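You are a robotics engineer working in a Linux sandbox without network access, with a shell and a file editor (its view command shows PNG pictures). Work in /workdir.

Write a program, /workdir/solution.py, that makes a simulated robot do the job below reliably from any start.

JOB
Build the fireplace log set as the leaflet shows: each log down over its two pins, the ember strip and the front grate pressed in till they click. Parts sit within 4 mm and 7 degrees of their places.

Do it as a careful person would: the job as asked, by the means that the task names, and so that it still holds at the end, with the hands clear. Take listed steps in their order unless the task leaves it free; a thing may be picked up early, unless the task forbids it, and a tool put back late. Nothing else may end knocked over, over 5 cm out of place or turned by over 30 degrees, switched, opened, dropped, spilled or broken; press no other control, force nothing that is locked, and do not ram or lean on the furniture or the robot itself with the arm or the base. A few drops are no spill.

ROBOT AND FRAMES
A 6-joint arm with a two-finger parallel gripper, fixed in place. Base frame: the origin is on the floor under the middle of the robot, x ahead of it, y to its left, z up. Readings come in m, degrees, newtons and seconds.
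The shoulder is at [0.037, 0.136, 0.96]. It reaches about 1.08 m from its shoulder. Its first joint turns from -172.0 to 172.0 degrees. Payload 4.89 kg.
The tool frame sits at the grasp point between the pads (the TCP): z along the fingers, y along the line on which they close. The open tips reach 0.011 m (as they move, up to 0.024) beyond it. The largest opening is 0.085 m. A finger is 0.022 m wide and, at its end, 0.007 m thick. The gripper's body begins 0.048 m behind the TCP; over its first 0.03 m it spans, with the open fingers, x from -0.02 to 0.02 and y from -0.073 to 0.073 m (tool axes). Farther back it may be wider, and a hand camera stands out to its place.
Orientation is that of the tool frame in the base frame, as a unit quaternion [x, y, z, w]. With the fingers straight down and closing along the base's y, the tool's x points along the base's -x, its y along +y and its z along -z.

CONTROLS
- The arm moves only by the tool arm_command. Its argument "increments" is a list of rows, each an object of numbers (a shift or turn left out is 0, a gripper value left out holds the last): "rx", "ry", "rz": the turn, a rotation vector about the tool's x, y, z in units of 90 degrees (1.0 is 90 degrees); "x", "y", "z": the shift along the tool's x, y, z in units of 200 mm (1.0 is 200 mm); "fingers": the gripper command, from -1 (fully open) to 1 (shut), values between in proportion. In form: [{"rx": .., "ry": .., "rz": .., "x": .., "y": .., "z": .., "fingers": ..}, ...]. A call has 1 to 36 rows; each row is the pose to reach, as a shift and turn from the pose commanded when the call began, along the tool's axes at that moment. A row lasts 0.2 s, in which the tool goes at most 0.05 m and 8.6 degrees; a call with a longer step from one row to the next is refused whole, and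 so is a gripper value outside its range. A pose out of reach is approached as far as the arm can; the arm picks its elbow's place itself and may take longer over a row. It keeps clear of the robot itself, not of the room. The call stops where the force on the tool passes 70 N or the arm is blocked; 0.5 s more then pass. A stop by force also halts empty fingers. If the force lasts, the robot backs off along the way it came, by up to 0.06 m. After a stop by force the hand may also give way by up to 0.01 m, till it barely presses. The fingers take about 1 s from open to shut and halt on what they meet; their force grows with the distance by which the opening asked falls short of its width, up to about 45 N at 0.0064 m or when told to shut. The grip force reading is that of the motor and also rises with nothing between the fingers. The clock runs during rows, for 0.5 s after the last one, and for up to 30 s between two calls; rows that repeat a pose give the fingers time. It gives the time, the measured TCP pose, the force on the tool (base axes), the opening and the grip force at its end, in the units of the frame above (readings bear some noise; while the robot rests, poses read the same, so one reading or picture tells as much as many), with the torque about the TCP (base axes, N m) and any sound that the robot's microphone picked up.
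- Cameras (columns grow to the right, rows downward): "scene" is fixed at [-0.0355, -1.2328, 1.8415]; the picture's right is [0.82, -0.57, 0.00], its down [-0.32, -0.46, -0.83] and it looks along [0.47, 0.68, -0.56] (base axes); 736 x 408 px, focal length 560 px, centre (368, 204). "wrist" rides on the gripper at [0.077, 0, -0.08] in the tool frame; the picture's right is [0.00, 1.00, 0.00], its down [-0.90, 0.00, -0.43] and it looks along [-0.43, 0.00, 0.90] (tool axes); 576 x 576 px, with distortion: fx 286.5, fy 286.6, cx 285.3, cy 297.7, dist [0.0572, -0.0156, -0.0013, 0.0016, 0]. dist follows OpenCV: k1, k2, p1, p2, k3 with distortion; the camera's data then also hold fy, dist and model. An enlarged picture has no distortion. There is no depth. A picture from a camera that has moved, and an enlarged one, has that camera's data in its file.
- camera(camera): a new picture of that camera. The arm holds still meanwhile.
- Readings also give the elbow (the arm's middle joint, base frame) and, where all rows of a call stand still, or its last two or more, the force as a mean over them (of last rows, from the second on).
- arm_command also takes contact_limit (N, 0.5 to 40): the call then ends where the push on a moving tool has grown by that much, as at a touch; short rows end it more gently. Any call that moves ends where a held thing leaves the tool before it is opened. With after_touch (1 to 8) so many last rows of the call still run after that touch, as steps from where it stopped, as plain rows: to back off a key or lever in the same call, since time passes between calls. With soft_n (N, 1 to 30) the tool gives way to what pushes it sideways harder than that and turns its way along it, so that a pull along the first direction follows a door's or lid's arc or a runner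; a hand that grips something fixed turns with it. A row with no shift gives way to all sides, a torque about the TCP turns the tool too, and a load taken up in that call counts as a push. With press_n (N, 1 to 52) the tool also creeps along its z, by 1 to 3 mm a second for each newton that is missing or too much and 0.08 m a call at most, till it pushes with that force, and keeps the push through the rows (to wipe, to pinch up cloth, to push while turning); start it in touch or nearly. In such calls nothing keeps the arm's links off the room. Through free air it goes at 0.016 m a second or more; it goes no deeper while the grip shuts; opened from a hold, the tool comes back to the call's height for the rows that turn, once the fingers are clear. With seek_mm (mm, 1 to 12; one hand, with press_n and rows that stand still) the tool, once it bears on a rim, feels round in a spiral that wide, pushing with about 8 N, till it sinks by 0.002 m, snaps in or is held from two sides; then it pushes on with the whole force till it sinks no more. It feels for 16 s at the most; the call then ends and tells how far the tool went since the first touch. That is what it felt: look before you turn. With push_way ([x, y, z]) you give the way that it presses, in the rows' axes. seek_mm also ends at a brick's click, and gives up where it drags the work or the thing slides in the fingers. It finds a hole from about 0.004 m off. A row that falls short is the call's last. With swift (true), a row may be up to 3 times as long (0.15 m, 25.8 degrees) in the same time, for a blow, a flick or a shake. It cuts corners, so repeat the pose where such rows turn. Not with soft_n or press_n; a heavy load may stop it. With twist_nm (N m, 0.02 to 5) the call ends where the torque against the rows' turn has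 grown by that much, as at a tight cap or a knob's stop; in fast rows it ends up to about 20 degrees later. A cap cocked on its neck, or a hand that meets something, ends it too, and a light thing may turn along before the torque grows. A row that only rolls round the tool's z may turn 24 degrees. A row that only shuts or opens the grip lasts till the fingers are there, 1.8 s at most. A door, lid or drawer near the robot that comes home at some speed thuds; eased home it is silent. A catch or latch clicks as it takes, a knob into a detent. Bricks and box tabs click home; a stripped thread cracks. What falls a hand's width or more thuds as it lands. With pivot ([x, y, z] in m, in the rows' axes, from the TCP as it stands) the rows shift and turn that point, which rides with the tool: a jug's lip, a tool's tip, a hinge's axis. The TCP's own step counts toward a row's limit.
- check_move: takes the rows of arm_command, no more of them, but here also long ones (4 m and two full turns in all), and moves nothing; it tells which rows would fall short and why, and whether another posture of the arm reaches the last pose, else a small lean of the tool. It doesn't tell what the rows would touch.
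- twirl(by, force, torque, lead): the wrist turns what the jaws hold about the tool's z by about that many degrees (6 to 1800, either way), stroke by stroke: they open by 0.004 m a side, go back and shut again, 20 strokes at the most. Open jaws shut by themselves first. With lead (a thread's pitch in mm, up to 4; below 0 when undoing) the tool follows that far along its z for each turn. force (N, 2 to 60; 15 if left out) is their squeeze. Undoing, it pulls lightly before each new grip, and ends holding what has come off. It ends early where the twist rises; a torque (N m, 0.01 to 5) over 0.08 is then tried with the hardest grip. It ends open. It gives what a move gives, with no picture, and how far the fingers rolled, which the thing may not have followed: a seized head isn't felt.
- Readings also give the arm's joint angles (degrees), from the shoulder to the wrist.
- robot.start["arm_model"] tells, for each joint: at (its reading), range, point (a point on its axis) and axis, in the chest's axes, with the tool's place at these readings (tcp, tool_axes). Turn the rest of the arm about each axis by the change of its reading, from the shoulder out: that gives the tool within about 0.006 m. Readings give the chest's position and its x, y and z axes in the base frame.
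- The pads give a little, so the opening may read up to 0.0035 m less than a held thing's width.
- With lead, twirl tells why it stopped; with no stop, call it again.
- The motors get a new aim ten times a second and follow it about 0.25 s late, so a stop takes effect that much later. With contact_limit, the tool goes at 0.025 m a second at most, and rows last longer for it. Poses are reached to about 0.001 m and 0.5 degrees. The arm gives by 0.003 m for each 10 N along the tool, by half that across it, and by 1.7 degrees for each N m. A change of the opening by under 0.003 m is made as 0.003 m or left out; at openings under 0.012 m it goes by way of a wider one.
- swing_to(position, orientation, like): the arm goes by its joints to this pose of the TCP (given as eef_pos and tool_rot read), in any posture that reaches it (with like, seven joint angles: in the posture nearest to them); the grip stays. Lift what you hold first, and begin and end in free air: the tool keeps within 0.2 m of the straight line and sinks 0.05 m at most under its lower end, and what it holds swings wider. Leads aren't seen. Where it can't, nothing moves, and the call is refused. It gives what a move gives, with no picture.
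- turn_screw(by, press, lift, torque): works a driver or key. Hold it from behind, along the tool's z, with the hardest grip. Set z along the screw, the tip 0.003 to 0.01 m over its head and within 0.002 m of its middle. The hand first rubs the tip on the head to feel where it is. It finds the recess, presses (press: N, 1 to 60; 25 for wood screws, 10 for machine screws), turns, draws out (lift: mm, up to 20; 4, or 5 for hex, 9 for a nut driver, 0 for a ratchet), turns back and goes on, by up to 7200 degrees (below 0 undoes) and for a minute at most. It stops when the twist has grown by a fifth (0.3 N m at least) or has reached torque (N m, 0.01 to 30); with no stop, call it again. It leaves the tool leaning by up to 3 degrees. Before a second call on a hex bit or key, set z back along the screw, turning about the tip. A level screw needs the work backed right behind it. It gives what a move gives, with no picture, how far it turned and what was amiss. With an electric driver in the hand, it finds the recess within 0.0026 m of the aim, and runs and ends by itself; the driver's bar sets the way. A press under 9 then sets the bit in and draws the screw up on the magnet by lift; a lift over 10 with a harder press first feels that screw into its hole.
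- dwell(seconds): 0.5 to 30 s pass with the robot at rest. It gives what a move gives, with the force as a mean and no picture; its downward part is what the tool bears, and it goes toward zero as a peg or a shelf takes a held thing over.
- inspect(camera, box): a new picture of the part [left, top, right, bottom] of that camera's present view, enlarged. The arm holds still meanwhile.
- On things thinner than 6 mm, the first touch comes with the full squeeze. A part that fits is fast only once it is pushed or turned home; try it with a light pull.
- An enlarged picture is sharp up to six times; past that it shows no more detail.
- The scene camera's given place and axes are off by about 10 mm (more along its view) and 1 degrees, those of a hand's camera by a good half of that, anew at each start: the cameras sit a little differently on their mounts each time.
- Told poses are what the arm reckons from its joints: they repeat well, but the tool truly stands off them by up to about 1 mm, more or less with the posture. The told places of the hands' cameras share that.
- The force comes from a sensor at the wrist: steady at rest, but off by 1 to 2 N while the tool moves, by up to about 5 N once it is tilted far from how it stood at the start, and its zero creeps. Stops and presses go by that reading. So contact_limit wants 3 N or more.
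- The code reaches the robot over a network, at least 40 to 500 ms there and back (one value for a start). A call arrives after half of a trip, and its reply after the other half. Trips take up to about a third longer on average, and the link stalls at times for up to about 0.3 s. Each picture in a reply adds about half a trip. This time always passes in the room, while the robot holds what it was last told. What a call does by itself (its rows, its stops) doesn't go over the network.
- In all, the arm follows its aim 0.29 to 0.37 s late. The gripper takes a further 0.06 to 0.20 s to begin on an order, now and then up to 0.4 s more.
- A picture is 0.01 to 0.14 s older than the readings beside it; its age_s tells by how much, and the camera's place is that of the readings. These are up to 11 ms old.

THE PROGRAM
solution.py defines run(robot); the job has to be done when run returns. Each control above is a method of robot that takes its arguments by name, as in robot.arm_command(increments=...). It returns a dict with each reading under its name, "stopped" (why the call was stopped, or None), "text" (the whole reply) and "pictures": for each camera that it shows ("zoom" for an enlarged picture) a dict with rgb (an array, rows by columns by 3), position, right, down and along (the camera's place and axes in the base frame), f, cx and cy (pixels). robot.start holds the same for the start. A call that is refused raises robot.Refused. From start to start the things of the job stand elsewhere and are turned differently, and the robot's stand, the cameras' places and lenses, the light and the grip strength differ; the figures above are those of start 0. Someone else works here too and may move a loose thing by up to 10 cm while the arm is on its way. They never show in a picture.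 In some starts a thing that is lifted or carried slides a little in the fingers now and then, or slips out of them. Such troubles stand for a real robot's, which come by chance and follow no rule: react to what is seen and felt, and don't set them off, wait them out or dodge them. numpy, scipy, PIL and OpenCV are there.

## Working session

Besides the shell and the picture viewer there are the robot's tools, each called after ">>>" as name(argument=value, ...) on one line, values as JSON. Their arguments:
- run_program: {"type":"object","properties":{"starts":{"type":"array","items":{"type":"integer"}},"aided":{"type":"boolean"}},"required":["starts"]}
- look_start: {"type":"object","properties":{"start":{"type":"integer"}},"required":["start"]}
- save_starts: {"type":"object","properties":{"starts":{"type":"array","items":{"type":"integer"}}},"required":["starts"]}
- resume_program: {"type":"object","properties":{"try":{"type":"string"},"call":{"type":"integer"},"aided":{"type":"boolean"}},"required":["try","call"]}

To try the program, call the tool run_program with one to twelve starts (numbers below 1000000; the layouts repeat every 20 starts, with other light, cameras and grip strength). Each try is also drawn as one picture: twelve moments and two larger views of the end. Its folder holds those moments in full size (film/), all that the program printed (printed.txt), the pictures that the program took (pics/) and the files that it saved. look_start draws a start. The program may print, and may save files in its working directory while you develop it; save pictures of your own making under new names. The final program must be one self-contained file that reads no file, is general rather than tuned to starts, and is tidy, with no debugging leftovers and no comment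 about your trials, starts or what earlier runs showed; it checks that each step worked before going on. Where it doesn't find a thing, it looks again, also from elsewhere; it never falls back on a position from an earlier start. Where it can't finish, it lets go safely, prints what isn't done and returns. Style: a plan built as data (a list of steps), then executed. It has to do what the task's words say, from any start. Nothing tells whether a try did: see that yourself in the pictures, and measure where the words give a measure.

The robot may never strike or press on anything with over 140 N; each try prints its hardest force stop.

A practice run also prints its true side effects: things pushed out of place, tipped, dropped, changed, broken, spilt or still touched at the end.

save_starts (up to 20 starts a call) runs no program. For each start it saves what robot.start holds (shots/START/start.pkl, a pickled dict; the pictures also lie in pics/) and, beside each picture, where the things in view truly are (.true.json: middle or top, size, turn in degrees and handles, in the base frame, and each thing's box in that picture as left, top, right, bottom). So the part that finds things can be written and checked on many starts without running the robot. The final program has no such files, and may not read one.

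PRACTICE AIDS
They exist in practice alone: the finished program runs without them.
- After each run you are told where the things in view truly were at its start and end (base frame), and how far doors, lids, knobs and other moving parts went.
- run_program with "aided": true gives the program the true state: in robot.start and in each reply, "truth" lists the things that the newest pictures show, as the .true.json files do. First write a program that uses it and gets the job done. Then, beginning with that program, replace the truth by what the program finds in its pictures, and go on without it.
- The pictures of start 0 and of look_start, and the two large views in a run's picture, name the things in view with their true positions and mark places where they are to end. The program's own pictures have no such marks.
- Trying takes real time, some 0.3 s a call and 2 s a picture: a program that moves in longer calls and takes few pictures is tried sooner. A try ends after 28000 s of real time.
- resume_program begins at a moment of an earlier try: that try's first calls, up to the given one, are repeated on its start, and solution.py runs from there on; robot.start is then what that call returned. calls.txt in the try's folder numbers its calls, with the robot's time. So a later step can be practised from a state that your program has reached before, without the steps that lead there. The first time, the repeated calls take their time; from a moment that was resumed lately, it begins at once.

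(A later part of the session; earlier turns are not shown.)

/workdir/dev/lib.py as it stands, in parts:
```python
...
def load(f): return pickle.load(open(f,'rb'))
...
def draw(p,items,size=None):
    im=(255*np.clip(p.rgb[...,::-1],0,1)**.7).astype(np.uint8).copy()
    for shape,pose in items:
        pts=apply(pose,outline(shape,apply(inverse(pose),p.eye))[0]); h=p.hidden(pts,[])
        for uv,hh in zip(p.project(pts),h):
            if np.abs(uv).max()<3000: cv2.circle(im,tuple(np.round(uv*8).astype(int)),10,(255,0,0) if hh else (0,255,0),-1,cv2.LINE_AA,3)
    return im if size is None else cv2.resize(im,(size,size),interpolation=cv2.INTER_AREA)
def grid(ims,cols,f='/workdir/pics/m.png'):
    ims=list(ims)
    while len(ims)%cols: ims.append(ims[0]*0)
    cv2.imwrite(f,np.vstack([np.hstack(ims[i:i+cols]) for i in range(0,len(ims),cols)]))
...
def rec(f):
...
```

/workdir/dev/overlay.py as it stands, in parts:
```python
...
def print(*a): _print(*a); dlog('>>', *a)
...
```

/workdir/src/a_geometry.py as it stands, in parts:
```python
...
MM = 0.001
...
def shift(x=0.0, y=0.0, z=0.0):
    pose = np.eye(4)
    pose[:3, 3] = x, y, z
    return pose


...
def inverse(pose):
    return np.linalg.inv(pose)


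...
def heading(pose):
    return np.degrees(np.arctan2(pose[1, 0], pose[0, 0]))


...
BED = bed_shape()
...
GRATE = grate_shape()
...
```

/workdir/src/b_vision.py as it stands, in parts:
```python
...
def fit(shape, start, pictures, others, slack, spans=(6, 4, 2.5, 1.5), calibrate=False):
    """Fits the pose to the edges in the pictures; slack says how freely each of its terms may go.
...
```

```bash
cd /workdir && head -40 runs/023_start64/dev.txt | cut -c1-230; echo ------; grep -n "front grate" runs/023_start73/dev.txt | head -3 | cut -c1-100; awk '/examine front grate/{p=1} p' runs/023_start73/dev.txt | head -60 | cut -c1-220
```

```text
15 30s found log bed 0.77 [-0.  0.  0.] h-0.0 p-0.0 r0.0  | err [-0.2 -0.9 -0. ] 0.2 tilt 0
20 40s bed log bed 0.66 [0.5 0.1 0. ] h0.0 p-0.0 r0.0 
20 survey ember s 0,-121 r180 ; charred 285,-29 r0 ; front l -265,-75 r-1 ; front l -255,80 r-0 ; front g 355,10 r98 ; back lo -351,-0 r3 ; birch l 216,31 r-0
26 54s examine ember strip 1.78 [   0.3 -122.3  -10. ] h0.0 p-0.0 r-0.0  | err [-0.6 -0.4 -0. ] 0.2 tilt 0
29 60s last ember strip 1.95 [   0.2 -122.   -10. ] h0.0 p-0.0 r-0.0  | err [-0.2 -0.3 -0. ] 0.2 tilt 0
34 70s grasp ember strip 0.00 [   0.3 -122.3  -10. ] h0.0 p-0.0 r-0.0  | err [-0.6 -0.4 -0. ] 0.2 tilt 0
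36 73s held ember strip 0.94 [   0.7 -121.5   19.1] h0.1 p0.0 r0.0 slid [-0.  0. -0.] [0.  0.  0.1] w20.1 | err [ 0.3 -0.8  0.1] 0.3 tilt 0
   call 38 77.5 ['stopped in row 5: the held thing left the tool; the commanded pose is now the measured one']
>> ember strip: it slipped out of the fingers
>> ember strip: it doesn't sit in its place
51 104s bed log bed 0.64 [ 0.1  0.3 -0. ] h0.0 p-0.0 r0.0 
51 survey charred 286,-29 r-3 ; front l -265,-76 r-0 ; front l -255,80 r-0 ; front g 355,10 r98 ; back lo -351,-1 r3 ; birch l 215,31 r-0
57 120s bed log bed 0.59 [-0.3 -0.   0. ] h0.3 p0.0 r-0.0 
57 survey charred 285,-30 r-0 ; front l -265,-75 r-1 ; front l -255,80 r-1 ; front g 355,10 r98 ; back lo -351,-0 r0 ; birch l 215,30 r1
>> ember strip: it isn't in sight
63 138s bed log bed 0.63 [-0.1  0.3 -0. ] h0.0 p0.0 r-0.0 
63 survey charred 286,-29 r-3 ; front l -265,-75 r-0 ; front l -256,80 r-0 ; front g 355,10 r98 ; back lo -351,-1 r3 ; birch l 216,31 r-4
69 154s bed log bed 0.56 [-0.3  0.2  0. ] h0.5 p0.0 r-0.0 
69 survey charred 285,-29 r-0 ; front l -265,-75 r-1 ; front l -255,80 r-1 ; front g 355,11 r98 ; back lo -350,-1 r0 ; birch l 215,31 r0
>> ember strip: it isn't in sight
75 172s bed log bed 0.63 [ 0.1  0.5 -0. ] h0.1 p0.0 r-0.0 
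75 survey charred 286,-28 r-3 ; front l -265,-75 r-1 ; front l -255,80 r-0 ; front g 355,10 r98 ; back lo -351,-1 r3 ; birch l 215,32 r-0
81 188s bed log bed 0.61 [-0.   0.2  0. ] h0.2 p0.0 r-0.0 
81 survey charred 285,-30 r-0 ; front l -265,-75 r-1 ; front l -255,81 r-1 ; front g 355,10 r98 ; back lo -350,0 r0 ; birch l 215,31 r0
>> ember strip: it isn't in sight
87 206s bed log bed 0.64 [ 0.4  0.3 -0. ] h0.0 p-0.0 r0.0 
87 survey charred 286,-29 r-3 ; front l -265,-75 r-1 ; front l -255,80 r-0 ; front g 355,10 r98 ; back lo -351,-1 r3 ; birch l 216,31 r-4
93 223s bed log bed 0.59 [ 0.1 -0.1  0. ] h0.5 p0.0 r-0.0 
93 survey charred 285,-30 r0 ; front l -265,-75 r-0 ; front l -255,80 r-1 ; front g 355,10 r98 ; back lo -350,-1 r1 ; birch l 215,31 r1
>> ember strip: it isn't in sight
99 240s bed log bed 0.65 [ 0.2  0.2 -0. ] h0.1 p0.0 r-0.0 
99 survey charred 286,-29 r-3 ; front l -265,-76 r-1 ; front l -255,80 r-0 ; front g 355,10 r98 ; back lo -351,-1 r2 ; birch l 216,31 r-4
105 257s bed log bed 0.61 [-0.3  0.1  0. ] h0.4 p0.0 r-0.0 
105 survey charred 285,-30 r-0 ; front l -265,-75 r-1 ; front l -255,80 r-1 ; front g 355,11 r98 ; back lo -350,-0 r0 ; birch l 215,31 r1
>> ember strip: it isn't in sight
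111 275s bed log bed 0.62 [ 0.4  0.1 -0. ] h0.1 p0.0 r-0.0 
111 survey charred 286,-29 r-3 ; front l -265,-76 r-1 ; front l -256,79 r-0 ; front g 355,10 r98 ; back lo -352,-1 r3 ; birch l 216,31 r-4
117 291s bed log bed 0.58 [-0.   0.1  0. ] h0.4 p0.0 r-0.0 
117 survey charred 285,-30 r0 ; front l -265,-75 r-1 ; front l -255,80 r-1 ; front g 355,11 r98 ; back lo -350,-0 r0 ; birch l 215,31 r1
>> ember strip: it isn't in sight
------
86:279 612s examine front grate 1.57 [355.1   1.3 -12.2] h90.0 p0.0 r-0.0  | err [-0.6 -1.1 -0.9] 0.
87:282 618s last front grate 1.81 [354.8   1.5 -12.2] h90.0 p0.0 r-0.0  | err [-0.4 -0.8 -0.9] 0.0 t
88:287 628s grasp front grate 0.00 [355.1   1.3 -12.2] h90.0 p0.0 r-0.0  | err [-0.6 -0.1 -0.9] 0.1 
279 612s examine front grate 1.57 [355.1   1.3 -12.2] h90.0 p0.0 r-0.0  | err [-0.6 -1.1 -0.9] 0.1 tilt 0
282 618s last front grate 1.81 [354.8   1.5 -12.2] h90.0 p0.0 r-0.0  | err [-0.4 -0.8 -0.9] 0.0 tilt 0
287 628s grasp front grate 0.00 [355.1   1.3 -12.2] h90.0 p0.0 r-0.0  | err [-0.6 -0.1 -0.9] 0.1 tilt 0
289 632s held front grate 0.96 [354.2   1.7  17.5] h90.0 p0.1 r0.0 slid [-0.1  0.1 -0.1] [0.1 0.1 0. ] w6.4 | err [-0.1 -0.3 -1.2] 0.1 tilt 0
293 641s held front grate 0.85 [   0.3 -109.4   26.4] h0.3 p-0.2 r0.1 slid [0. 0. 0.] [0. 0. 0.] w6.4 | err [ 0.2 -1.4 -1.3] 0.4 tilt 0
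293 641s bed log bed 0.81 [ 0.2 -0.4  0. ] h0.1 p0.0 r-0.0 
296   left 10.3 F [ 0.3 -0.1  1.7] T [-7.8 11.1  2. ] [  0.  -63.4   7.6] h0.3 p-0.0 r0.1
297   left 10.3 F [0.4 0.4 1.5] T [-5.9  6.1  3. ] [  0.1 -63.3   7.6] h0.3 p-0.1 r0.0
297   left 8.8 F [0.4 0.4 1.5] T [-5.9  6.1  3. ] [  0.1 -63.3   7.6] h0.3 p-0.1 r0.0
300 654s held front grate 0.83 [  -0.1 -108.1   26.9] h-0.2 p0.0 r-0.3 slid [-0.  0.  0.] [-0.  0. -0.] w6.4 | err [ 0.6 -1.  -0.8] -0.1 tilt 0
300 654s bed log bed 0.82 [ 0.3 -0.1  0. ] h0.1 p0.0 r-0.0 
303   left 10.5 F [0.2 0.3 0.6] T [-5.9  7.1  0. ] [  0.  -62.8   7.7] h-0.2 p0.0 r-0.3
304   left 10.5 F [0.7 0.3 1.4] T [-7.   2.1  1. ] [  0.1 -62.6   7.7] h-0.1 p0.1 r-0.4
304   left 9.0 F [0.7 0.3 1.4] T [-7.   2.1  1. ] [  0.1 -62.6   7.7] h-0.1 p0.1 r-0.4
307 667s held front grate 0.82 [  -0.7 -107.8   27.2] h-0.0 p-0.0 r0.1 slid [0. 0. 0.] [-0. -0. -0.] w6.4 | err [ 0.7 -0.4 -1.5] 0.0 tilt 0
307 667s bed log bed 0.81 [0.1 0.  0. ] h0.0 p-0.0 r-0.0 
310   left 10.1 F [0.5 0.4 0.9] T [-3.6 20.1  2. ] [ -0.2 -61.5   7.3] h-0.0 p0.1 r0.1
311   left 10.1 F [0.6 0.4 0.7] T [-1.7 18.   2. ] [ -0.2 -61.5   7.3] h-0.0 p0.1 r0.1
311   left 8.6 F [0.6 0.4 0.7] T [-1.7 18.   2. ] [ -0.2 -61.5   7.3] h-0.0 p0.1 r0.1
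314 680s held front grate 0.81 [  -0.1 -108.    27.2] h-0.1 p-0.1 r0.0 slid [ 0. -0.  0.] [-0. -0.  0.] w6.4 | err [ 0.6 -0.9 -0.4] -0.0 tilt 0
314 680s bed log bed 0.82 [-0. -0.  0.] h0.1 p0.0 r-0.0 
317   left 10.5 F [-0.  -0.4  1.6] T [-2.7 15.1  5. ] [ -0.3 -64.3   7.7] h-0.0 p0.0 r0.0
318   left 10.5 F [-0.2  0.1  1.2] T [1.1 8.  3. ] [ -0.3 -64.3   7.7] h-0.0 p0.0 r0.0
318   left 9.0 F [-0.2  0.1  1.2] T [1.1 8.  3. ] [ -0.3 -64.3   7.7] h-0.0 p0.0 r0.0
321 694s held front grate 0.81 [   0.2 -107.8   27.6] h-0.1 p-0.1 r0.0 slid [ 0. -0. -0.] [-0. -0.  0.] w6.4 | err [ 0.8 -1.2 -1. ] -0.0 tilt 0
321 694s bed log bed 0.82 [ 0.3 -0.1  0. ] h0.1 p0.0 r-0.0 
324   left 3.6 F [0.1 3.4 1.2] T [13.2  9.8 -1. ] [  1.8 -62.5   2.9] h0.1 p-1.1 r-0.0
331   feel 9.1 F [-0.4 -0.1  1. ] tool [-14.9 -62.9  61.4] h90.1 p0.1 r-0.2 w 0.0
332   left -6.1 F [-0.2 -0.8  5.1] T [ 2.1  5.  -4. ] 
333   left -5.8 F [-0.7 -1.2  9.1] T [-1.  1. -7.] 
334   left -5.7 F [-1.5 -0.5 13.6] T [ 2.  2. -8.] 
335   left -5.7 F [-1.4 -3.3 18. ] T [-9.   2.2 -5. ] 
336   left -5.7 F [-2.2 -3.2 22.3] T [-7.   2.1 -5. ] 
337   left -5.6 F [-2.7 -3.6 26.6] T [-6.9  3.1 -4. ] 
338   left -5.6 F [-2.8 -4.2 31.1] T [-10.9   6.2  -4. ] 
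339   left -5.6 F [-3.7 -5.4 35.4] T [-13.    1.2  -4. ] 
340   left -5.6 F [-3.6 -6.4 39.7] T [-16.9   7.3  -1. ] 
341   left -5.5 F [-4.1 -7.4 43.9] T [-19.9   5.4  -1. ] 
342   left -5.5 F [-2.3 -7.9 48.2] T [-21.    1.4   2. ] 
343   left -5.5 F [-2.5 -9.1 52.3] T [-21.9   3.4   4. ] 
344   left -5.8 F [-2.9 -9.9 56.7] T [-26.9   4.5   4. ] 
345   left -5.8 F [ -3.4 -11.1  61.1] T [-28.    2.5   5. ] 
350   feel 10.3 F [0.2 0.2 1.3] tool [ 14.8 -63.   62.6] h90.1 p-0.2 r-0.0 w 0.0
>> front grate: it doesn't sit in its place
356 763s bed log bed 0.37 [ 0.1  1.  -0. ] h-0.0 p-0.0 r0.0 
356 survey 
362 776s bed log bed 0.43 [ 0.6  0.5 -0. ] h0.1 p0.0 r-0.0 
362 survey 
>> front grate: it isn't in sight
368 788s bed log bed 0.35 [-0.2  1.3 -0. ] h0.0 p0.0 r-0.0 
368 survey 
374 802s bed log bed 0.43 [ 0.3  0.8 -0. ] h0.1 p0.0 r-0.0 
374 survey 
>> front grate: it isn't in sight
380 814s bed log bed 0.37 [ 0.2  1.1 -0. ] h0.0 p0.0 r0.0 
380 survey 
386 828s bed log bed 0.42 [ 0.4  1.  -0. ] h0.1 p0.0 r-0.0 
386 survey 
>> front grate: it isn't in sight
392 840s bed log bed 0.37 [ 0.5  1.2 -0. ] h0.0 p0.0 r0.0 
```

```bash
cd /workdir && awk '/examine front grate/{p=1} p' runs/023_start75/dev.txt | head -12 | cut -c1-220; cat dev/summ.py; cat dev/show.py; cat dev/lib.py
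```

```text
277 566s examine front grate 1.52 [383.9 -11.2 -11. ] h74.6 p0.0 r-98.0  | err [1.1 1.2 1. ] 0.1 tilt 98
   call 278 568.3 ['out of reach, approached as far as the arm can: row 3 (row 3: joint 3 at its end (1 is at the shoulder); short by 0.012 m and 7.0 degrees)']
   call 279 569.6 ['out of reach, approached as far as the arm can: row 1 (row 1: joint 3 at its end (1 is at the shoulder); short by 0.011 m and 6.0 degrees)']
280 570s last front grate 1.52 [383.8 -11.2 -11. ] h74.6 p0.0 r-98.0  | err [1.1 1.3 1. ] 0.1 tilt 98
   call 282 573.6 ['out of reach, approached as far as the arm can: row 2 (row 2: joint 3 at its end (1 is at the shoulder); short by 0.004 m and 2.0 degrees)']
>> front grate: row 1 steps farther than a row can; nothing moved
288 584s bed log bed 0.63 [-0.   0.1 -0. ] h-0.0 p-0.0 r0.0 
288 survey front g 384,-11 r-98
294 593s examine front grate 1.52 [383.9 -11.1 -11. ] h74.6 p0.0 r-98.0  | err [1.2 1.2 1. ] 0.1 tilt 98
   call 295 595.7 ['out of reach, approached as far as the arm can: row 3 (row 3: joint 3 at its end (1 is at the shoulder); short by 0.012 m and 7.0 degrees)']
   call 296 596.8 ['out of reach, approached as far as the arm can: row 1 (row 1: joint 3 at its end (1 is at the shoulder); short by 0.011 m and 6.0 degrees)']
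297 597s last front grate 1.53 [383.9 -11.3 -11. ] h74.7 p0.0 r-98.0  | err [1.  1.2 1. ] 0.1 tilt 98
import sys,glob,re
for d in sorted(glob.glob(f'/workdir/runs/{sys.argv[1]}_*'),key=lambda x:int(x.split('start')[1])):
    try: L=open(d+'/dev.txt').read().split('\n')
    except FileNotFoundError: continue
    print('==',d.split('/')[-1])
    for l in L:
        m=re.search(r'slid \[(.*?)\] \[(.*?)\]',l); e=re.search(r'err \[(.*?)\]',l)
        big=m and (max(abs(float(x)) for x in m[1].split())>2.5 or max(abs(float(x)) for x in m[2].split())>2.5)
        bad=e and max(abs(float(x)) for x in e[1].split())>2.6
        if big or bad or l.startswith('>>') and 'is built' not in l or ('call' in l and 'snap' not in l) or ' lay ' in l or ' shove ' in l: print('  ',re.sub(r' +',' ',l)[:190].replace('; the commanded pose is now the measured one',''))
from lib import *
cols,size=int(sys.argv[1]),int(sys.argv[2]); ims=[]
for a in sys.argv[3:]:
    run,s,n,*k=a.split(':')
    f=sorted(glob.glob(f'../runs/{run}_start{s}/{n}*.pkl'))[-1]; d=rec(f)
    for i in (map(int,k[0]) if k else range(len(d['P']))):
        im=draw(d['P'][i],[(d['shape'],d['pose'])] if 'shape' in d else d['loose'],size); cv2.putText(im,s+' '+f.split('/')[-1][:-4],(3,14),0,.5,(0,255,255),1); ims.append(im)
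grid(ims,cols)
import glob,pickle,sys,time
for f in sorted(glob.glob('/workdir/src/[a-f]_*.py')): exec(compile(open(f).read(),f,'exec'))
np.set_printoptions(precision=2, suppress=True, linewidth=170)
def load(f): return pickle.load(open(f,'rb'))
def board_points(bed): return apply(bed,np.c_[np.mgrid[-.39:.39:.006,-.15:.15:.006].reshape(2,-1).T,np.full(130*50,-.02)])
def pic(f,mount,bed=None):
    d=load(f); p=Picture(d,d['eef'],d['grip'],mount); p.raw=d
    if bed is not None: p.balance(board_points(bed))
    return p
SH={'log bed':BED,'back log':BACK_LOG,'front log':FRONT_LOG,'birch log':BIRCH_LOG,'charred log':CHARRED_LOG,'ember strip':STRIP,'front grate':GRATE}
def draw(p,items,size=None):
    im=(255*np.clip(p.rgb[...,::-1],0,1)**.7).astype(np.uint8).copy()
    for shape,pose in items:
        pts=apply(pose,outline(shape,apply(inverse(pose),p.eye))[0]); h=p.hidden(pts,[])
        for uv,hh in zip(p.project(pts),h):
            if np.abs(uv).max()<3000: cv2.circle(im,tuple(np.round(uv*8).astype(int)),10,(255,0,0) if hh else (0,255,0),-1,cv2.LINE_AA,3)
    return im if size is None else cv2.resize(im,(size,size),interpolation=cv2.INTER_AREA)
def grid(ims,cols,f='/workdir/pics/m.png'):
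    ims=list(ims)
    while len(ims)%cols: ims.append(ims[0]*0)
    cv2.imwrite(f,np.vstack([np.hstack(ims[i:i+cols]) for i in range(0,len(ims),cols)]))
STARTS=[40,41,44,45,46,47,52,53,55,56]
def rec(f):
    d=load(f); m=Mount(); m.error=d['error']; m.wood=d['wood']
    d['P']=[]
    for r in d['pictures']:
        p=Picture(r,r['eef'],r['grip'],m); p.raw=r; p.balance(apply(d['bed']@shift(z=-.02),BOARD_POINTS)); d['P'].append(p)
    d['built']=[(SH[n],p) for n,p in d['built']]; d['loose']=[(SH[n],p) for n,p in d['loose']]
    if 'name' in d: d['shape']=SH[d['name']]
    return d
```

```bash
cd /workdir && for s in 60 62 63 65 67 72 73 75; do echo "== $s $(grep found runs/023_start$s/dev.txt | sed 's/.*|//')"; awk '/held (front grate|ember strip)/{p=1} /seated|survey/{p=0} p' runs/023_start$s/dev.txt | grep -E "left.*\] h|held|snap" | sed -E 's/ +/ /g; s/slid.*\|/|/' | cut -c1-130 | uniq -w 4; done 2>&1 | head -120
```

```text
== 60  err [ 0.1 -0.5 -0.3] 0.7 tilt 0
36 67s held ember strip 0.94 [ -1.2 -122.4 20.1] h-0.1 p0.1 r-0.1 | err [-0.3 -0. -0.2] -0.4 tilt 0
40 73s held ember strip 0.88 [-0. 9.8 29.9] h-0.1 p0.1 r-0.1 | err [-0.2 -0. -0.4] -0.4 tilt 0
42 left 1.2 F [-0.1 -0.1 3. ] T [-3. -0.9 -2. ] [-0.1 9.9 2.2] h-0.1 p0.1 r-0.1
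 call 57 100.8 ['heard: snap']
279 491s held front grate 0.96 [355.2 -1.4 17.5] h90.0 p0.2 r0.1 | err [ 0.3 -0.4 -0.1] -0.3 tilt 0
283 499s held front grate 0.84 [ 0.2 -108.1 27.2] h-0.2 p-0.1 r-0.3 | err [-0.8 -0.7 -0.4] -0.5 tilt 0
286 left 1.0 F [0.2 0.2 0.9] T [-4.6 8.2 -2. ] [ 0.5 -63.1 -0.2] h-0.2 p-0.1 r-0.3
 call 298 526.2 ['heard: snap']
== 62  err [0.1 1.  0.1] 0.4 tilt 0
36 73s held ember strip 0.94 [ -0.6 -122.7 20.4] h-0.0 p-0.1 r0.0 | err [-0.6 1.5 0.4] 0.4 tilt 0
40 80s held ember strip 0.86 [ 0.5 10.5 30. ] h-0.0 p-0.1 r0.0 | err [-0.4 1. 0.1] 0.4 tilt 0
42 left 1.6 F [ 0.7 -0.3 3.4] T [-0.4 14. -4. ] [ 0.4 10.1 2.7] h-0.0 p-0.1 r-0.1
 call 56 108.7 ['heard: snap']
260 504s held front grate 0.92 [355.2 -0.5 17.6] h89.9 p0.1 r-0.1 | err [ 0.4 0.1 -0.7] 0.3 tilt 0
264 512s held front grate 0.77 [ 0.1 -107.9 27.9] h0.0 p-0.2 r-0.0 | err [-0.7 0.5 -0.4] -0.6 tilt 0
267 left 10.3 F [ 0.3 -0.8 1.7] T [ 9.1 1.6 -3. ] [ -0.3 -62.8 7.6] h0.0 p-0.1 r0.2
268 left 10.3 F [0.6 0.1 0.9] T [ 5.4 9.8 -4. ] [ -0.3 -62.8 7.6] h0.0 p-0.1 r-0.0
271 524s held front grate 0.75 [ 0.5 -107.8 27.3] h0.0 p0.0 r0.1 | err [-0.7 0.9 -0. ] -0.6 tilt 0
274 left 10.3 F [ 1.1 -0.9 1.7] T [ 9.6 13.6 -2. ] [ -0.2 -63.1 7.6] h0.0 p-0.1 r-0.0
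275 left 10.3 F [1.1 0.2 0.5] T [ 6.9 20.7 -5. ] [ -0.2 -63.1 7.6] h0.0 p-0.1 r-0.0
278 536s held front grate 0.75 [ 0.2 -108.3 27.3] h0.0 p0.0 r0.1 | err [-1.2 0.2 -0. ] -0.6 tilt 0
281 left 10.2 F [ 0.4 -0.7 2.1] T [ 9.4 9.6 -5. ] [ 0.2 -61.1 7.5] h0.0 p-0.1 r0.2
282 left 10.2 F [1. 0.1 1.2] T [ 9.6 14.6 -1. ] [ 0.3 -61. 7.5] h0.0 p-0.1 r0.2
285 548s held front grate 0.75 [ -0.4 -107.8 27.8] h0.0 p0.0 r0.1 | err [-0.7 0.8 -0.5] -0.6 tilt 0
288 left 10.3 F [ 1.1 -1. 1.9] T [13.7 16.4 -4. ] [ -0.2 -63.7 7.6] h0.0 p-0.1 r-0.2
289 left 10.3 F [ 0.9 -0.2 1.1] T [ 9.5 11.6 -3. ] [ -0.2 -63.8 7.6] h0.0 p-0.1 r-0.3
292 560s held front grate 0.81 [ 0.2 -107.9 26.4] h0.0 p-1.2 r0.3 | err [-0.9 0.6 -1.9] -0.6 tilt 0
295 left 8.3 F [0.7 0.2 2.4] T [ 3.2 5.9 -4. ] [ 2.2 -62.5 6.1] h0.0 p-0.9 r0.0
296 left 8.3 F [ 0.3 -0. 1.9] T [ 5.7 -6.2 -5. ] [ 2.3 -62.5 6.1] h0.0 p-0.9 r0.0
299 573s held front grate 0.82 [ -0. -107.8 27.4] h-0.1 p-0.2 r-0.2 | err [-0.6 0.6 -1.9] -0.7 tilt 1
302 left 8.3 F [ 0.9 -1. 1.2] T [19.6 13.2 -4. ] [ -1.1 -62.1 6.1] h-0.1 p-1.0 r0.2
303 left 8.3 F [ 1. -0.9 0.8] T [21.6 14.1 -6. ] [ -1.2 -62. 6.1] h-0.1 p-0.9 r0.3
306 585s held front grate 0.81 [ 0.1 -108.3 27.5] h-0.1 p-0.3 r0.0 | err [-1.1 0.4 -1.8] -0.7 tilt 1
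309 left 8.2 F [ 1.9 -0.2 1.7] T [10.7 15.6 -4. ] [ 0.4 -62.7 5.9] h0.8 p-1.0 r0.0
310 left 8.2 F [ 1.2 -0.4 2.5] T [13.7 16.4 -2. ] [ 0.3 -62.6 6. ] h0.7 p-1.1 r0.1
313 597s held front grate 0.82 [ 0.2 -107.1 28. ] h0.2 p-0.6 r-0.3 | err [-0.9 1.5 -1.4] -0.4 tilt 1
316 left 8.4 F [ 0.9 -1.1 1.8] T [14.3 6.4 -3. ] [ 0.8 -63. 6.1] h-1.1 p-1.0 r-0.2
317 left 8.4 F [ 0.8 -0.6 2. ] T [11.5 12.5 -3. ] [ 0.7 -62.9 6.1] h-1.1 p-0.9 r-0.1
346 659s held front grate 0.95 [ -0.4 -109.5 19.5] h0.7 p-0.1 r-0.4 | err [-0.3 0.8 1.2] 0.1 tilt 0
348 662s held front grate 0.95 [ -0.1 -108.7 28.1] h0.1 p0.1 r0.4 | err [-0.6 1.5 1.8] 0.5 tilt 1
351 left 3.1 F [ 0.3 -0.9 1.4] T [20.1 26.2 0. ] [ -0.1 -63.3 2. ] h-0.1 p-0.3 r-0.3
 call 365 693.9 ['heard: snap']
== 63  err [-0.7 -1.2 -1.4] -0.5 tilt 0
36 69s held ember strip 0.92 [ -0.4 -121.7 19.4] h-0.1 p0.1 r0.1 | err [-0.2 -1.1 -2. ] 0.4 tilt 0
40 76s held ember strip 0.90 [-0.4 10. 29.9] h-0.1 p0.1 r0.1 | err [ 0.3 -1.2 -1.5] 0.4 tilt 0
42 left 1.0 F [-1.6 1. 2. ] T [15.5 -8. 3. ] [ 0.3 10.2 2. ] h0.0 p0.1 r0.4
 call 57 104.9 ['heard: snap']
261 487s held front grate 0.95 [354.4 0.5 18. ] h89.9 p0.0 r0.2 | err [-0.9 -1. -1.7] 0.4 tilt 0
265 495s held front grate 0.81 [ -0.3 -108.6 26.5] h0.0 p-0.1 r0.1 | err [-0.2 -0.4 -1.2] 0.5 tilt 0
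268 left 1.3 F [-0.7 0.5 2.6] T [6.5 8.6 2. ] [ 0.2 -63. 0.2] h-0.1 p-0.2 r-0.1
 call 281 525.7 ['heard: snap']
== 65  err [-1.   0.1 -1. ] -0.5 tilt 0
36 67s held ember strip 0.93 [ 0.9 -122. 19.9] h-0.0 p-0.0 r0.1 | err [-0.9 0.1 -1.1] -0.5 tilt 0
40 73s held ember strip 0.85 [-0.1 10.1 30.2] h-0.0 p-0.0 r0.1 | err [-0.9 0.3 -0.8] -0.5 tilt 0
42 left 1.1 F [-0.7 0.2 3. ] T [ 17.8 -18.2 5. ] [0.7 9.9 2.1] h0.1 p0.0 r0.0
 call 54 96.6 ['heard: snap']
257 462s held front grate 0.90 [352. 18.2 16. ] h90.3 p-0.1 r97.5 | err [-0.3 -9.2 -3.5] -0.2 tilt 98
285 514s held front grate 0.88 [252. -23.4 19.5] h45.0 p-0.1 r97.9 | err [-0.3 0.5 -1.1] -0.5 tilt 98
313 563s held front grate 0.94 [300.6 -50.7 17.5] h44.8 p0.1 r0.0 | err [-0.9 0. -1.1] -0.7 tilt 0
317 570s held front grate 0.93 [ -0.2 -107.7 28.2] h0.1 p-0.0 r-0.2 | err [-0.6 0.3 -1.2] -0.3 tilt 0
320 left 1.5 F [0.7 0.3 0.1] T [ 0.1 12. 1. ] [ -0. -63. 0.3] h0.1 p-0.0 r-0.0
 call 333 598.1 ['heard: snap']
== 67  err [0.5 0.3 0.1] -0.2 tilt 0
36 76s held ember strip 0.94 [ -0.3 -121.9 19.9] h-0.1 p0.1 r0.0 | err [-0.3 0.6 0. ] -0.3 tilt 0
40 83s held ember strip 0.83 [-0.2 10.1 30.1] h-0.1 p-0.2 r0.1 | err [0.5 0. 0.2] -0.3 tilt 0
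42 left 1.2 F [-1.1 -0.4 2.9] T [4.3 5.8 0. ] [ 0.7 10. 2.2] h-0.1 p-0.1 r0.0
 call 53 108.8 ['heard: snap']
273 563s held front grate 0.76 [362.4 -18.1 17.1] h107.1 p0.0 r93.5 | err [ 3.2 -8.1 0.2] -0.0 tilt 98
301 623s held front grate 0.77 [254.6 -24.9 19.5] h45.0 p-0.1 r97.9 | err [-0.7 -0.2 0.2] -0.2 tilt 98
329 679s held front grate 0.93 [280.5 -39.8 17.5] h45.0 p0.1 r0.0 | err [ 0.5 0.1 -0.7] -0.2 tilt 0
333 687s held front grate 0.90 [ -0.3 -107.4 27.8] h0.1 p0.0 r0.2 | err [ 0.1 0.3 -0.5] -0.1 tilt 0
336 left 0.9 F [0.4 0.6 0.3] T [ 6.9 -1.3 -5. ] [ 0.2 -62.9 -0.4] h-0.0 p-0.0 r0.1
 call 349 719.2 ['heard: snap']
== 72  err [-0.2  0.  -0.5] -0.4 tilt 0
36 81s held ember strip 0.85 [ -8.3 -102.9 19.8] h0.7 p-0.1 r90.0 | err [-1.3 -0.6 -0.8] -0.6 tilt 90
65 151s held ember strip 0.86 [ -20.3 -136. 19.8] h0.1 p0.0 r0.1 | err [-1. 0.1 -0.8] -0.3 tilt 0
69 159s held ember strip 0.88 [ 0.1 10.4 30.1] h0.1 p0.0 r0.1 | err [-0.8 0.4 -0.5] -0.3 tilt 0
71 left 1.0 F [-1. -0.9 2.9] T [ 0.4 -14. 1. ] [ 0.1 10.2 2. ] h0.1 p-0.1 r0.1
 call 85 191.8 ['heard: snap']
307 673s held front grate 0.95 [355.4 0.5 17.4] h89.9 p0.2 r-0.1 | err [-0.3 0.1 -0.7] -0.5 tilt 0
311 682s held front grate 0.82 [ -1.5 -107.7 25.1] h0.2 p3.0 r0.0 | err [ 0.2 0.6 -0.8] -0.1 tilt 3
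314 left 8.8 F [-0.7 1.3 -1.3] T [-12.3 -6.4 6. ] [ 0.5 -62.9 6.3] h-0.3 p-0.4 r-0.3
315 left 0.7 F [-0.8 0.7 2.5] T [-10.4 -7.5 3. ] [ 0.4 -62.4 -0.3] h-0.2 p-0.4 r-0.1
 call 327 718.3 ['heard: snap']
== 73  err [-0.4 -1.1 -0.3] 0.1 tilt 0
36 81s held ember strip 0.93 [ -24.8 -124.7 20.6] h12.2 p0.0 r89.9 | err [-0.5 -2.3 -0.7] 0.2 tilt 90
65 150s held ember strip 0.87 [ -18.1 -136.8 19.9] h0.0 p0.1 r-0.0 | err [-0.5 -1.5 -0.4] 0.1 tilt 0
69 158s held ember strip 0.85 [-0.4 10. 29.5] h0.0 p0.1 r-0.0 | err [-0.4 -1.5 -0.8] 0.1 tilt 0
71 left 1.3 F [-0.3 -0.3 2.7] T [-10. 0.2 4. ] [0.1 9.8 2.3] h0.1 p0.2 r-0.3
 call 85 189.7 ['heard: snap']
289 632s held front grate 0.96 [354.2 1.7 17.5] h90.0 p0.1 r0.0 | err [-0.1 -0.3 -1.2] 0.1 tilt 0
293 641s held front grate 0.85 [ 0.3 -109.4 26.4] h0.3 p-0.2 r0.1 | err [ 0.2 -1.4 -1.3] 0.4 tilt 0
296 left 10.3 F [ 0.3 -0.1 1.7] T [-7.8 11.1 2. ] [ 0. -63.4 7.6] h0.3 p-0.0 r0.1
297 left 10.3 F [0.4 0.4 1.5] T [-5.9 6.1 3. ] [ 0.1 -63.3 7.6] h0.3 p-0.1 r0.0
300 654s held front grate 0.83 [ -0.1 -108.1 26.9] h-0.2 p0.0 r-0.3 | err [ 0.6 -1. -0.8] -0.1 tilt 0
303 left 10.5 F [0.2 0.3 0.6] T [-5.9 7.1 0. ] [ 0. -62.8 7.7] h-0.2 p0.0 r-0.3
304 left 10.5 F [0.7 0.3 1.4] T [-7. 2.1 1. ] [ 0.1 -62.6 7.7] h-0.1 p0.1 r-0.4
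307 667s held front grate 0.82 [ -0.7 -107.8 27.2] h-0.0 p-0.0 r0.1 | err [ 0.7 -0.4 -1.5] 0.0 tilt 0
310 left 10.1 F [0.5 0.4 0.9] T [-3.6 20.1 2. ] [ -0.2 -61.5 7.3] h-0.0 p0.1 r0.1
311 left 10.1 F [0.6 0.4 0.7] T [-1.7 18. 2. ] [ -0.2 -61.5 7.3] h-0.0 p0.1 r0.1
314 680s held front grate 0.81 [ -0.1 -108. 27.2] h-0.1 p-0.1 r0.0 | err [ 0.6 -0.9 -0.4] -0.0 tilt 0
317 left 10.5 F [-0. -0.4 1.6] T [-2.7 15.1 5. ] [ -0.3 -64.3 7.7] h-0.0 p0.0 r0.0
318 left 10.5 F [-0.2 0.1 1.2] T [1.1 8. 3. ] [ -0.3 -64.3 7.7] h-0.0 p0.0 r0.0
321 694s held front grate 0.81 [ 0.2 -107.8 27.6] h-0.1 p-0.1 r0.0 | err [ 0.8 -1.2 -1. ] -0.0 tilt 0
324 left 3.6 F [0.1 3.4 1.2] T [13.2 9.8 -1. ] [ 1.8 -62.5 2.9] h0.1 p-1.1 r-0.0
== 75  err [0.3 1.2 0.6] 0.4 tilt 0
36 74s held ember strip 0.92 [ -40.4 -135.9 19.3] h17.7 p0.0 r89.9 | err [-0.1 0. -0.1] 0.1 tilt 90
65 139s held ember strip 0.94 [ -39.7 -133.6 19.6] h0.1 p-0.0 r-0.0 | err [1. 0.2 0.2] -0.5 tilt 0
69 146s held ember strip 0.86 [-0.4 10.1 30.1] h0.1 p-0.0 r-0.0 | err [1.3 0.5 0.7] -0.5 tilt 0
71 left 1.3 F [-0.1 -0.8 2.5] T [17. 1.2 -2. ] [ 0.4 10.4 2.3] h0.1 p0.1 r0.2
 call 84 175.1 ['heard: snap']
```

```bash
cd /workdir && grep -B2 "left the tool" runs/*/dev.txt | sed -E 's/ +/ /g' | cut -c1-170; python3 - <<'E'
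import pickle,glob
for s in range(0,20,3):
    d=pickle.load(open(f'/workdir/shots/{s}/start.pkl','rb'))
    print(s,{k:v for k,v in d.items() if 'chest' in k and 'axes' not in k}, d['eef_pos'], d['elbow'] if 'elbow' in d else '')
print(d.keys()); print(d['arm_model'])
E
```

```text
runs/011_start61/dev.txt-160 302s examine front log 1.64 [-254.6 79.8 0.2] h90.0 p-0.0 r-1.3 | err [-0.2 -0.1 -0.3] -0.5 tilt 0
runs/011_start61/dev.txt-163 306s last front log 1.70 [-254.7 79.8 0.2] h90.0 p-0.0 r-1.3 | err [-0.2 0.1 -0.3] -0.5 tilt 0
runs/011_start61/dev.txt: call 168 318.7 ['stopped in row 6: the held thing left the tool; the commanded pose is now the measured one']
runs/011_start61/dev.txt->> right front log: it slipped out of the fingers
runs/011_start61/dev.txt: call 169 319.7 ['stopped in row 3: the held thing left the tool; the commanded pose is now the measured one']
--
runs/014_start64/dev.txt-27 54s examine ember strip 1.89 [ 0.2 -122.3 -10. ] h0.0 p0.0 r-0.0 | err [-0.4 -0.5 -0.1] 0.3 tilt 0
runs/014_start64/dev.txt-30 60s last ember strip 1.95 [ 0.1 -121.8 -10. ] h0.0 p0.0 r-0.0 | err [ 0. -0.4 -0.1] 0.3 tilt 0
runs/014_start64/dev.txt: call 35 72.5 ['stopped in row 9: the held thing left the tool; the commanded pose is now the measured one']
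--
runs/014_start64/dev.txt-306 614s held front grate 1.53 [-279.1 -29.2 19.4] h45.0 p-0.0 r98.0 slid [ 0.8 0.4 -1. ] [0. 0. 0.] w5.9 | err [ 0.8 -0.6 0.8] 0.3 tilt 98
runs/014_start64/dev.txt-306 614s lay front grate 0.00 [-280. -15. -12.2] h90.0 p0.0 r0.0 
runs/014_start64/dev.txt: call 307 615.7 ['stopped in row 5: the held thing left the tool; the commanded pose is now the measured one']
--
runs/014_start64/dev.txt-397 793s held front grate 0.94 [ -0.1 -69.7 15.8] h0.1 p0.4 r-2.0 slid [-0. -0.1 0.7] [0. 0.4 0. ] w10.9 | err [ 5.8 -3. 12.3] 0.3 tilt 25
runs/014_start64/dev.txt-397 793s bed log bed 0.86 [-0.6 0.5 0. ] h-0.0 p0.0 r-0.0 
runs/014_start64/dev.txt: call 399 797.0 ['stopped in row 7: the held thing left the tool; the commanded pose is now the measured one']
--
runs/014_start72/dev.txt-124 275s held ember strip 1.27 [ -21.1 -112.5 23.9] h-0.2 p5.2 r90.0 slid [ 1.4 6.5 -0.9] [-0. -0.1 -5.3] w22.3 | err [-1.5 -2.3 7.5] 0.4 tilt 10
runs/014_start72/dev.txt-124 275s lay ember strip 0.00 [ -20. -120. -10.] h-0.0 p-0.0 r90.0 
runs/014_start72/dev.txt: call 125 277.4 ['stopped in row 3: the held thing left the tool; the commanded pose is now the measured one']
--
runs/014_start72/dev.txt-138 305s examine ember strip 1.80 [ -22.8 -108.2 -10.1] h-0.4 p-0.0 r90.0 | err [-0.3 -0.4 -0.4] 0.2 tilt 90
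runs/014_start72/dev.txt-141 313s last ember strip 1.85 [ -22.5 -108. -10.1] h-0.4 p-0.0 r90.0 | err [-0.1 -0.7 -0.4] 0.2 tilt 90
runs/014_start72/dev.txt: call 146 325.9 ['stopped in row 7: the held thing left the tool; the commanded pose is now the measured one']
--
runs/014_start72/dev.txt-162 360s examine ember strip 1.78 [ -22.8 -100. -10. ] h-0.6 p-0.0 r90.0 | err [-0.1 0. -0.4] -0.0 tilt 90
runs/014_start72/dev.txt-165 367s last ember strip 1.84 [-22.5 -99.7 -10. ] h-0.6 p-0.0 r90.0 | err [ 0.2 -0.3 -0.4] -0.0 tilt 90
runs/014_start72/dev.txt: call 170 380.1 ['stopped in row 5: the held thing left the tool; the commanded pose is now the measured one']
--
runs/014_start75/dev.txt-27 55s examine ember strip 1.78 [ -40.3 -136. -9.9] h17.7 p-0.0 r90.0 | err [-0.1 -0. 0.5] 0.2 tilt 90
runs/014_start75/dev.txt-30 62s last ember strip 1.86 [ -40.5 -135.5 -9.9] h17.7 p-0.0 r90.0 | err [0.5 0.1 0.5] 0.2 tilt 90
runs/014_start75/dev.txt: call 35 73.5 ['stopped in row 4: the held thing left the tool; the commanded pose is now the measured one']
--
runs/014_start75/dev.txt-51 105s examine ember strip 1.79 [ -42. -131.9 -10. ] h17.9 p-0.0 r90.0 | err [0.1 0.5 0.4] 0.3 tilt 90
runs/014_start75/dev.txt-54 111s last ember strip 1.85 [ -41.8 -131.4 -10. ] h17.9 p-0.0 r90.0 | err [0.6 0.3 0.4] 0.3 tilt 90
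runs/014_start75/dev.txt: call 59 122.8 ['stopped in row 4: the held thing left the tool; the commanded pose is now the measured one']
--
runs/014_start75/dev.txt-75 154s examine ember strip 1.77 [ -43.2 -127.2 -9.9] h17.8 p-0.0 r90.0 | err [-0.2 -0.3 0.5] 0.3 tilt 90
runs/014_start75/dev.txt-78 161s last ember strip 1.87 [ -43. -126.9 -9.9] h17.8 p-0.0 r90.0 | err [ 0. -0.5 0.4] 0.3 tilt 90
runs/014_start75/dev.txt: call 83 172.8 ['stopped in row 4: the held thing left the tool; the commanded pose is now the measured one']
--
runs/014_start75/dev.txt-99 204s examine ember strip 1.77 [ -44.7 -122.2 -10. ] h17.9 p-0.0 r90.0 | err [-0.2 -0.9 0.4] 0.4 tilt 90
runs/014_start75/dev.txt-102 211s last ember strip 1.86 [ -44.9 -121.9 -10. ] h17.9 p-0.0 r90.0 | err [ 0.1 -0.6 0.4] 0.3 tilt 90
runs/014_start75/dev.txt: call 107 222.3 ['stopped in row 4: the held thing left the tool; the commanded pose is now the measured one']
--
runs/014_start75/dev.txt-123 254s examine ember strip 1.77 [ -45.8 -118.8 -10. ] h17.0 p-0.0 r90.0 | err [ 0.2 -0.7 0.4] 0.5 tilt 90
runs/014_start75/dev.txt-126 261s last ember strip 1.87 [ -46. -118.9 -10. ] h17.0 p-0.0 r90.0 | err [ 0.1 -0.6 0.4] 0.5 tilt 90
runs/014_start75/dev.txt: call 131 272.9 ['stopped in row 5: the held thing left the tool; the commanded pose is now the measured one']
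--
runs/014_start75/dev.txt-147 304s examine ember strip 1.78 [ -45.4 -119.7 -10. ] h18.3 p-0.0 r90.0 | err [ 0.3 -0.1 0.4] -0.3 tilt 90
runs/014_start75/dev.txt-150 311s last ember strip 1.86 [ -45.5 -119.5 -10. ] h18.3 p-0.0 r90.0 | err [ 0.5 -0. 0.4] -0.3 tilt 90
runs/014_start75/dev.txt: call 155 322.6 ['stopped in row 5: the held thing left the tool; the commanded pose is now the measured one']
--
runs/014_start75/dev.txt-171 354s examine ember strip 1.78 [ -46.2 -117.4 -10. ] h17.4 p-0.0 r90.0 | err [ 0.6 -0.4 0.4] -0.1 tilt 90
runs/014_start75/dev.txt-174 361s last ember strip 1.86 [ -46.2 -117.1 -10. ] h17.4 p-0.0 r90.0 | err [ 0.9 -0.4 0.4] -0.2 tilt 90
runs/014_start75/dev.txt: call 179 372.4 ['stopped in row 5: the held thing left the tool; the commanded pose is now the measured one']
--
runs/014_start75/dev.txt-211 437s examine ember strip 1.78 [ -49.7 -117.5 -10.1] h15.3 p-0.0 r90.0 | err [ 0.1 -0.3 0.4] -0.2 tilt 90
runs/014_start75/dev.txt-214 444s last ember strip 1.87 [ -49.7 -117.1 -10.1] h15.3 p-0.0 r90.0 | err [ 0.5 -0.3 0.4] -0.2 tilt 90
runs/014_start75/dev.txt: call 219 455.0 ['stopped in row 4: the held thing left the tool; the commanded pose is now the measured one']
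--
runs/014_start75/dev.txt-235 486s examine ember strip 1.79 [ -50.8 -114.6 -10.1] h14.4 p-0.0 r90.0 | err [-0. -0.1 0.4] -0.2 tilt 90
runs/014_start75/dev.txt-238 492s last ember strip 1.86 [ -50.7 -114.3 -10.1] h14.4 p-0.0 r90.0 | err [ 0.3 -0.2 0.4] -0.2 tilt 90
runs/014_start75/dev.txt: call 243 504.2 ['stopped in row 4: the held thing left the tool; the commanded pose is now the measured one']
--
runs/014_start75/dev.txt-259 535s examine ember strip 1.77 [ -51.3 -112. -10.1] h13.5 p-0.0 r90.0 | err [0.6 0.4 0.4] -0.1 tilt 90
runs/014_start75/dev.txt-262 542s last ember strip 1.86 [ -51.1 -111.7 -10.1] h13.4 p-0.0 r90.0 | err [0.9 0.3 0.4] -0.1 tilt 90
runs/014_start75/dev.txt: call 267 553.5 ['stopped in row 5: the held thing left the tool; the commanded pose is now the measured one']
--
runs/014_start75/dev.txt-283 585s examine ember strip 1.78 [ -51.3 -109.3 -10.1] h12.1 p-0.0 r90.0 | err [ 0.3 -0.4 0.4] 0.5 tilt 90
runs/014_start75/dev.txt-286 592s last ember strip 1.86 [ -51.5 -108.5 -10.1] h12.1 p-0.0 r90.0 | err [ 1. -0.3 0.4] 0.5 tilt 90
runs/014_start75/dev.txt: call 291 603.1 ['stopped in row 4: the held thing left the tool; the commanded pose is now the measured one']
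--
runs/014_start75/dev.txt-307 635s examine ember strip 1.78 [ -52. -105.8 -10.1] h10.9 p-0.0 r90.0 | err [0.7 0.3 0.4] 0.3 tilt 90
runs/014_start75/dev.txt-310 642s last ember strip 1.85 [ -52. -105.4 -10.1] h10.9 p-0.0 r90.0 | err [1.1 0.4 0.4] 0.3 tilt 90
runs/014_start75/dev.txt: call 315 653.2 ['stopped in row 5: the held thing left the tool; the commanded pose is now the measured one']
--
runs/015_start72/dev.txt-36 80s held ember strip 0.93 [ -7.8 -102.3 19.5] h0.8 p-0.1 r90.0 slid [-0. 0. -0.] [ 0.1 -0. -0. ] w25.9 | err [ 0.3 -0.3 -0. ] -0.5 tilt 90
runs/015_start72/dev.txt- lay [ -20. -120. -4.8] h180.0 p0.0 r34.0
runs/015_start72/dev.txt: call 37 83.5 ['heard: thud', 'stopped in row 4: the held thing left the tool; the commanded pose is now the measured one']
--
runs/019_start73/dev.txt-20 44s bed log bed 0.75 [ 0.4 0.2 -0. ] h-0.0 p-0.0 r0.0 
runs/019_start73/dev.txt-20 survey ember s -27,-125 r90 ; charred 285,-29 r-3 ; front l -265,-75 r-0 ; front l -255,80 r-1 ; front g 355,1 r-0 ; back lo -350,0 r2 ; birch
runs/019_start73/dev.txt: call 208 532.9 ['stopped in row 3: the held thing left the tool; the commanded pose is now the measured one']
--
runs/020_start73/dev.txt-20 44s bed log bed 0.76 [ 0.4 0.3 -0. ] h0.0 p0.0 r0.0 
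runs/020_start73/dev.txt-20 survey ember s -27,-125 r90 ; charred 285,-30 r-3 ; front l -265,-75 r-1 ; front l -255,80 r-1 ; front g 355,0 r-0 ; back lo -350,-0 r2 ; birc
runs/020_start73/dev.txt: call 282 676.9 ['stopped in row 3: the held thing left the tool; the commanded pose is now the measured one']
--
runs/021_start73/dev.txt-20 44s bed log bed 0.77 [ 0.4 0.2 -0. ] h0.0 p0.0 r0.0 
runs/021_start73/dev.txt-20 survey ember s -26,-125 r90 ; charred 286,-30 r-3 ; front l -265,-75 r-0 ; front l -255,80 r-0 ; front g 355,1 r-0 ; back lo -350,-0 r2 ; birc
runs/021_start73/dev.txt: call 79 185.0 ['stopped in row 5: the held thing left the tool; the commanded pose is now the measured one']
--
runs/023_start64/dev.txt-34 70s grasp ember strip 0.00 [ 0.3 -122.3 -10. ] h0.0 p-0.0 r-0.0 | err [-0.6 -0.4 -0. ] 0.2 tilt 0
runs/023_start64/dev.txt-36 73s held ember strip 0.94 [ 0.7 -121.5 19.1] h0.1 p0.0 r0.0 slid [-0. 0. -0.] [0. 0. 0.1] w20.1 | err [ 0.3 -0.8 0.1] 0.3 tilt 0
runs/023_start64/dev.txt: call 38 77.5 ['stopped in row 5: the held thing left the tool; the commanded pose is now the measured one']
0 {'chest position': [0.0002, 0.0, 0.9599]} [0.5173, 0.2148, 1.0064] [0.078, 0.0101, 1.385]
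3 {'chest position': [0.0001, -0.0, 0.96]} [0.5494, 0.1101, 1.062] [0.0601, 0.0068, 1.385]
6 {'chest position': [-0.0001, -0.0, 0.9598]} [0.3097, -0.3393, 1.0903] [0.039, 0.088, 1.3751]
9 {'chest position': [0.0001, 0.0, 0.9599]} [0.6077, -0.09, 1.0051] [0.1261, -0.0212, 1.3789]
12 {'chest position': [-0.0, -0.0001, 0.96]} [0.3924, -0.2047, 1.1001] [-0.012, 0.102, 1.3661]
15 {'chest position': [-0.0001, -0.0, 0.9599]} [0.5509, -0.2299, 1.0441] [0.1001, -0.024, 1.3831]
18 {'chest position': [-0.0001, -0.0002, 0.96]} [0.4935, -0.2048, 1.0785] [0.0449, 0.0231, 1.3838]
dict_keys(['stopped', 'text', 'clock', 'eef_pos', 'tool_rot', 'contact_force', 'torque', 'grip_width', 'grip_force', 'joint angles', 'elbow', 'chest position', 'chest axes', 'pictures', 'arm_model'])
{'at': [-41.46, -3.58, 0.0, 102.93, 99.4, 90.09, -41.5], 'range': [[-170.0, 170.0], [-95.0, 112.0], [0.0, 0.0], [2.0, 164.0], [-66.0, 273.0], [-170.0, 170.0], [-175.0, 175.0]], 'point': [[0.06, 0.0, 0.0], [0.1514, 0.1034, 0.0], [0.1514, 0.1034, 0.0], [0.0448, 0.0228, 0.4242], [0.3346, -0.2333, 0.3605], [0.4187, -0.1381, 0.3605], [0.4936, -0.2045, 0.2606]], 'axis': [[0.0, 0.0, 1.0], [0.6621, 0.7494, 0.0], [0.0, 0.0, 0.0], [0.6621, 0.7494, 0.0], [-0.6621, -0.7494, 0.0], [-0.7494, 0.6621, -0.0009], [-0.0003, -0.0018, -1.0]], 'slides': [False, False, False, False, False, False, False], 'tcp': [0.4936, -0.2047, 0.1185], 'tool_axes': [[-1.0, -0.0007, 0.0003], [-0.0007, 1.0, -0.0018], [-0.0003, -0.0018, -1.0]]}
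```

```bash
cd /workdir/dev && cat > t20.py <<'E'
from lib import *
np.set_printoptions(precision=2, suppress=True)
ims=[]
for s,ns in ((60,[283]),(62,[264,271,278,285,292,348]),(63,[265]),(65,[317]),(67,[333]),(72,[311]),(73,[293,300,307,314,321])):
  for n in ns:
    d=rec(f'../runs/023_start{s}/{n}_held.pkl'); P=d['P']; bed=d['bed']; g=d['pose']
    g2,sg=fit(GRATE,g,P,[],(2,2,0.3,0.1,0.1,1),(2.5,1.5,1.2,1))
    b2,sb=fit(BED,bed,P,d['built'][1:]+[(GRATE,g)],(3,3,0.05,0.01,0.01,1),(3,2,1.5,1))
    e=inverse(bed)@g; eg=inverse(bed)@g2; eb=inverse(bed)@b2@shift(y=-.063)
    dg=(eg-e)[:3,3]/MM; db=eb[:3,3]/MM-(0,-63,0)
    print(s,n,'grate',dg,round(heading(eg)-heading(e),2),round(sg,2),'bed',db,round(heading(eb),2),round(sb,2),'rel',(dg-db)[:2],round(heading(eg)-heading(e)-heading(eb),2))
    if n in (264,293,283,265): ims.append(draw(P[0],[(GRATE,g2),(BED,b2)]))
grid(ims,2)
E
python3 t20.py
```

```text
60 283 grate [-0.28  0.45 -0.  ] 0.22 0.56 bed [-0.56  0.22  0.  ] 0.02 0.71 rel [0.28 0.24] 0.2
62 264 grate [-0.1   0.05  0.  ] 0.05 0.46 bed [-0.4   0.37 -0.  ] 0.04 0.72 rel [ 0.3  -0.32] 0.01
62 271 grate [-0.09 -0.06  0.  ] 0.04 0.42 bed [-0.36  0.26 -0.  ] 0.03 0.72 rel [ 0.28 -0.32] 0.01
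62 278 grate [-0.09 -0.04  0.  ] 0.06 0.45 bed [-0.28 -0.04  0.  ] 0.02 0.73 rel [0.19 0.  ] 0.04
62 285 grate [-0.09 -0.06 -0.  ] 0.06 0.42 bed [-0.57  0.12 -0.  ] 0.03 0.71 rel [ 0.48 -0.18] 0.03
62 292 grate [-0.18 -0.03  0.  ] -0.04 0.49 bed [-0.46  0.49 -0.  ] 0.02 0.73 rel [ 0.28 -0.52] -0.06
62 348 grate [ 0.14  0.19 -0.  ] -0.09 0.44 bed [-0.6   0.21 -0.  ] 0.04 0.73 rel [ 0.74 -0.02] -0.12
63 265 grate [ 0.02  0.02 -0.  ] -0.06 0.65 bed [-0.39 -0.09  0.  ] 0.05 0.7 rel [0.41 0.11] -0.1
65 317 grate [-0.09  0.36 -0.  ] -0.02 0.75 bed [-0.09 -0.17  0.  ] 0.1 0.76 rel [0.   0.53] -0.13
67 333 grate [ 0.1   0.11 -0.  ] -0.01 0.63 bed [-0.16  0.21  0.  ] 0.03 0.71 rel [ 0.25 -0.1 ] -0.04
72 311 grate [ 0.23  0.14 -0.  ] -0.07 0.57 bed [0.26 0.03 0.  ] 0.09 0.7 rel [-0.03  0.12] -0.16
73 293 grate [ 0.1  -0.05 -0.  ] 0.03 0.82 bed [ 0.21 -0.35  0.  ] 0.08 0.74 rel [-0.11  0.3 ] -0.05
73 300 grate [ 0.13 -0.02 -0.  ] 0.04 0.81 bed [0.38 0.   0.  ] 0.08 0.75 rel [-0.25 -0.02] -0.04
73 307 grate [ 0.1  -0.01 -0.  ] -0.0 0.81 bed [0.11 0.06 0.  ] 0.05 0.75 rel [-0.01 -0.08] -0.05
73 314 grate [ 0.09 -0.09 -0.  ] 0.05 0.84 bed [ 0.05 -0.01  0.  ] 0.08 0.75 rel [ 0.04 -0.08] -0.03
73 321 grate [ 0.09 -0.09 -0.  ] 0.04 0.8 bed [ 0.39 -0.03  0.  ] 0.08 0.76 rel [-0.3  -0.06] -0.04
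```

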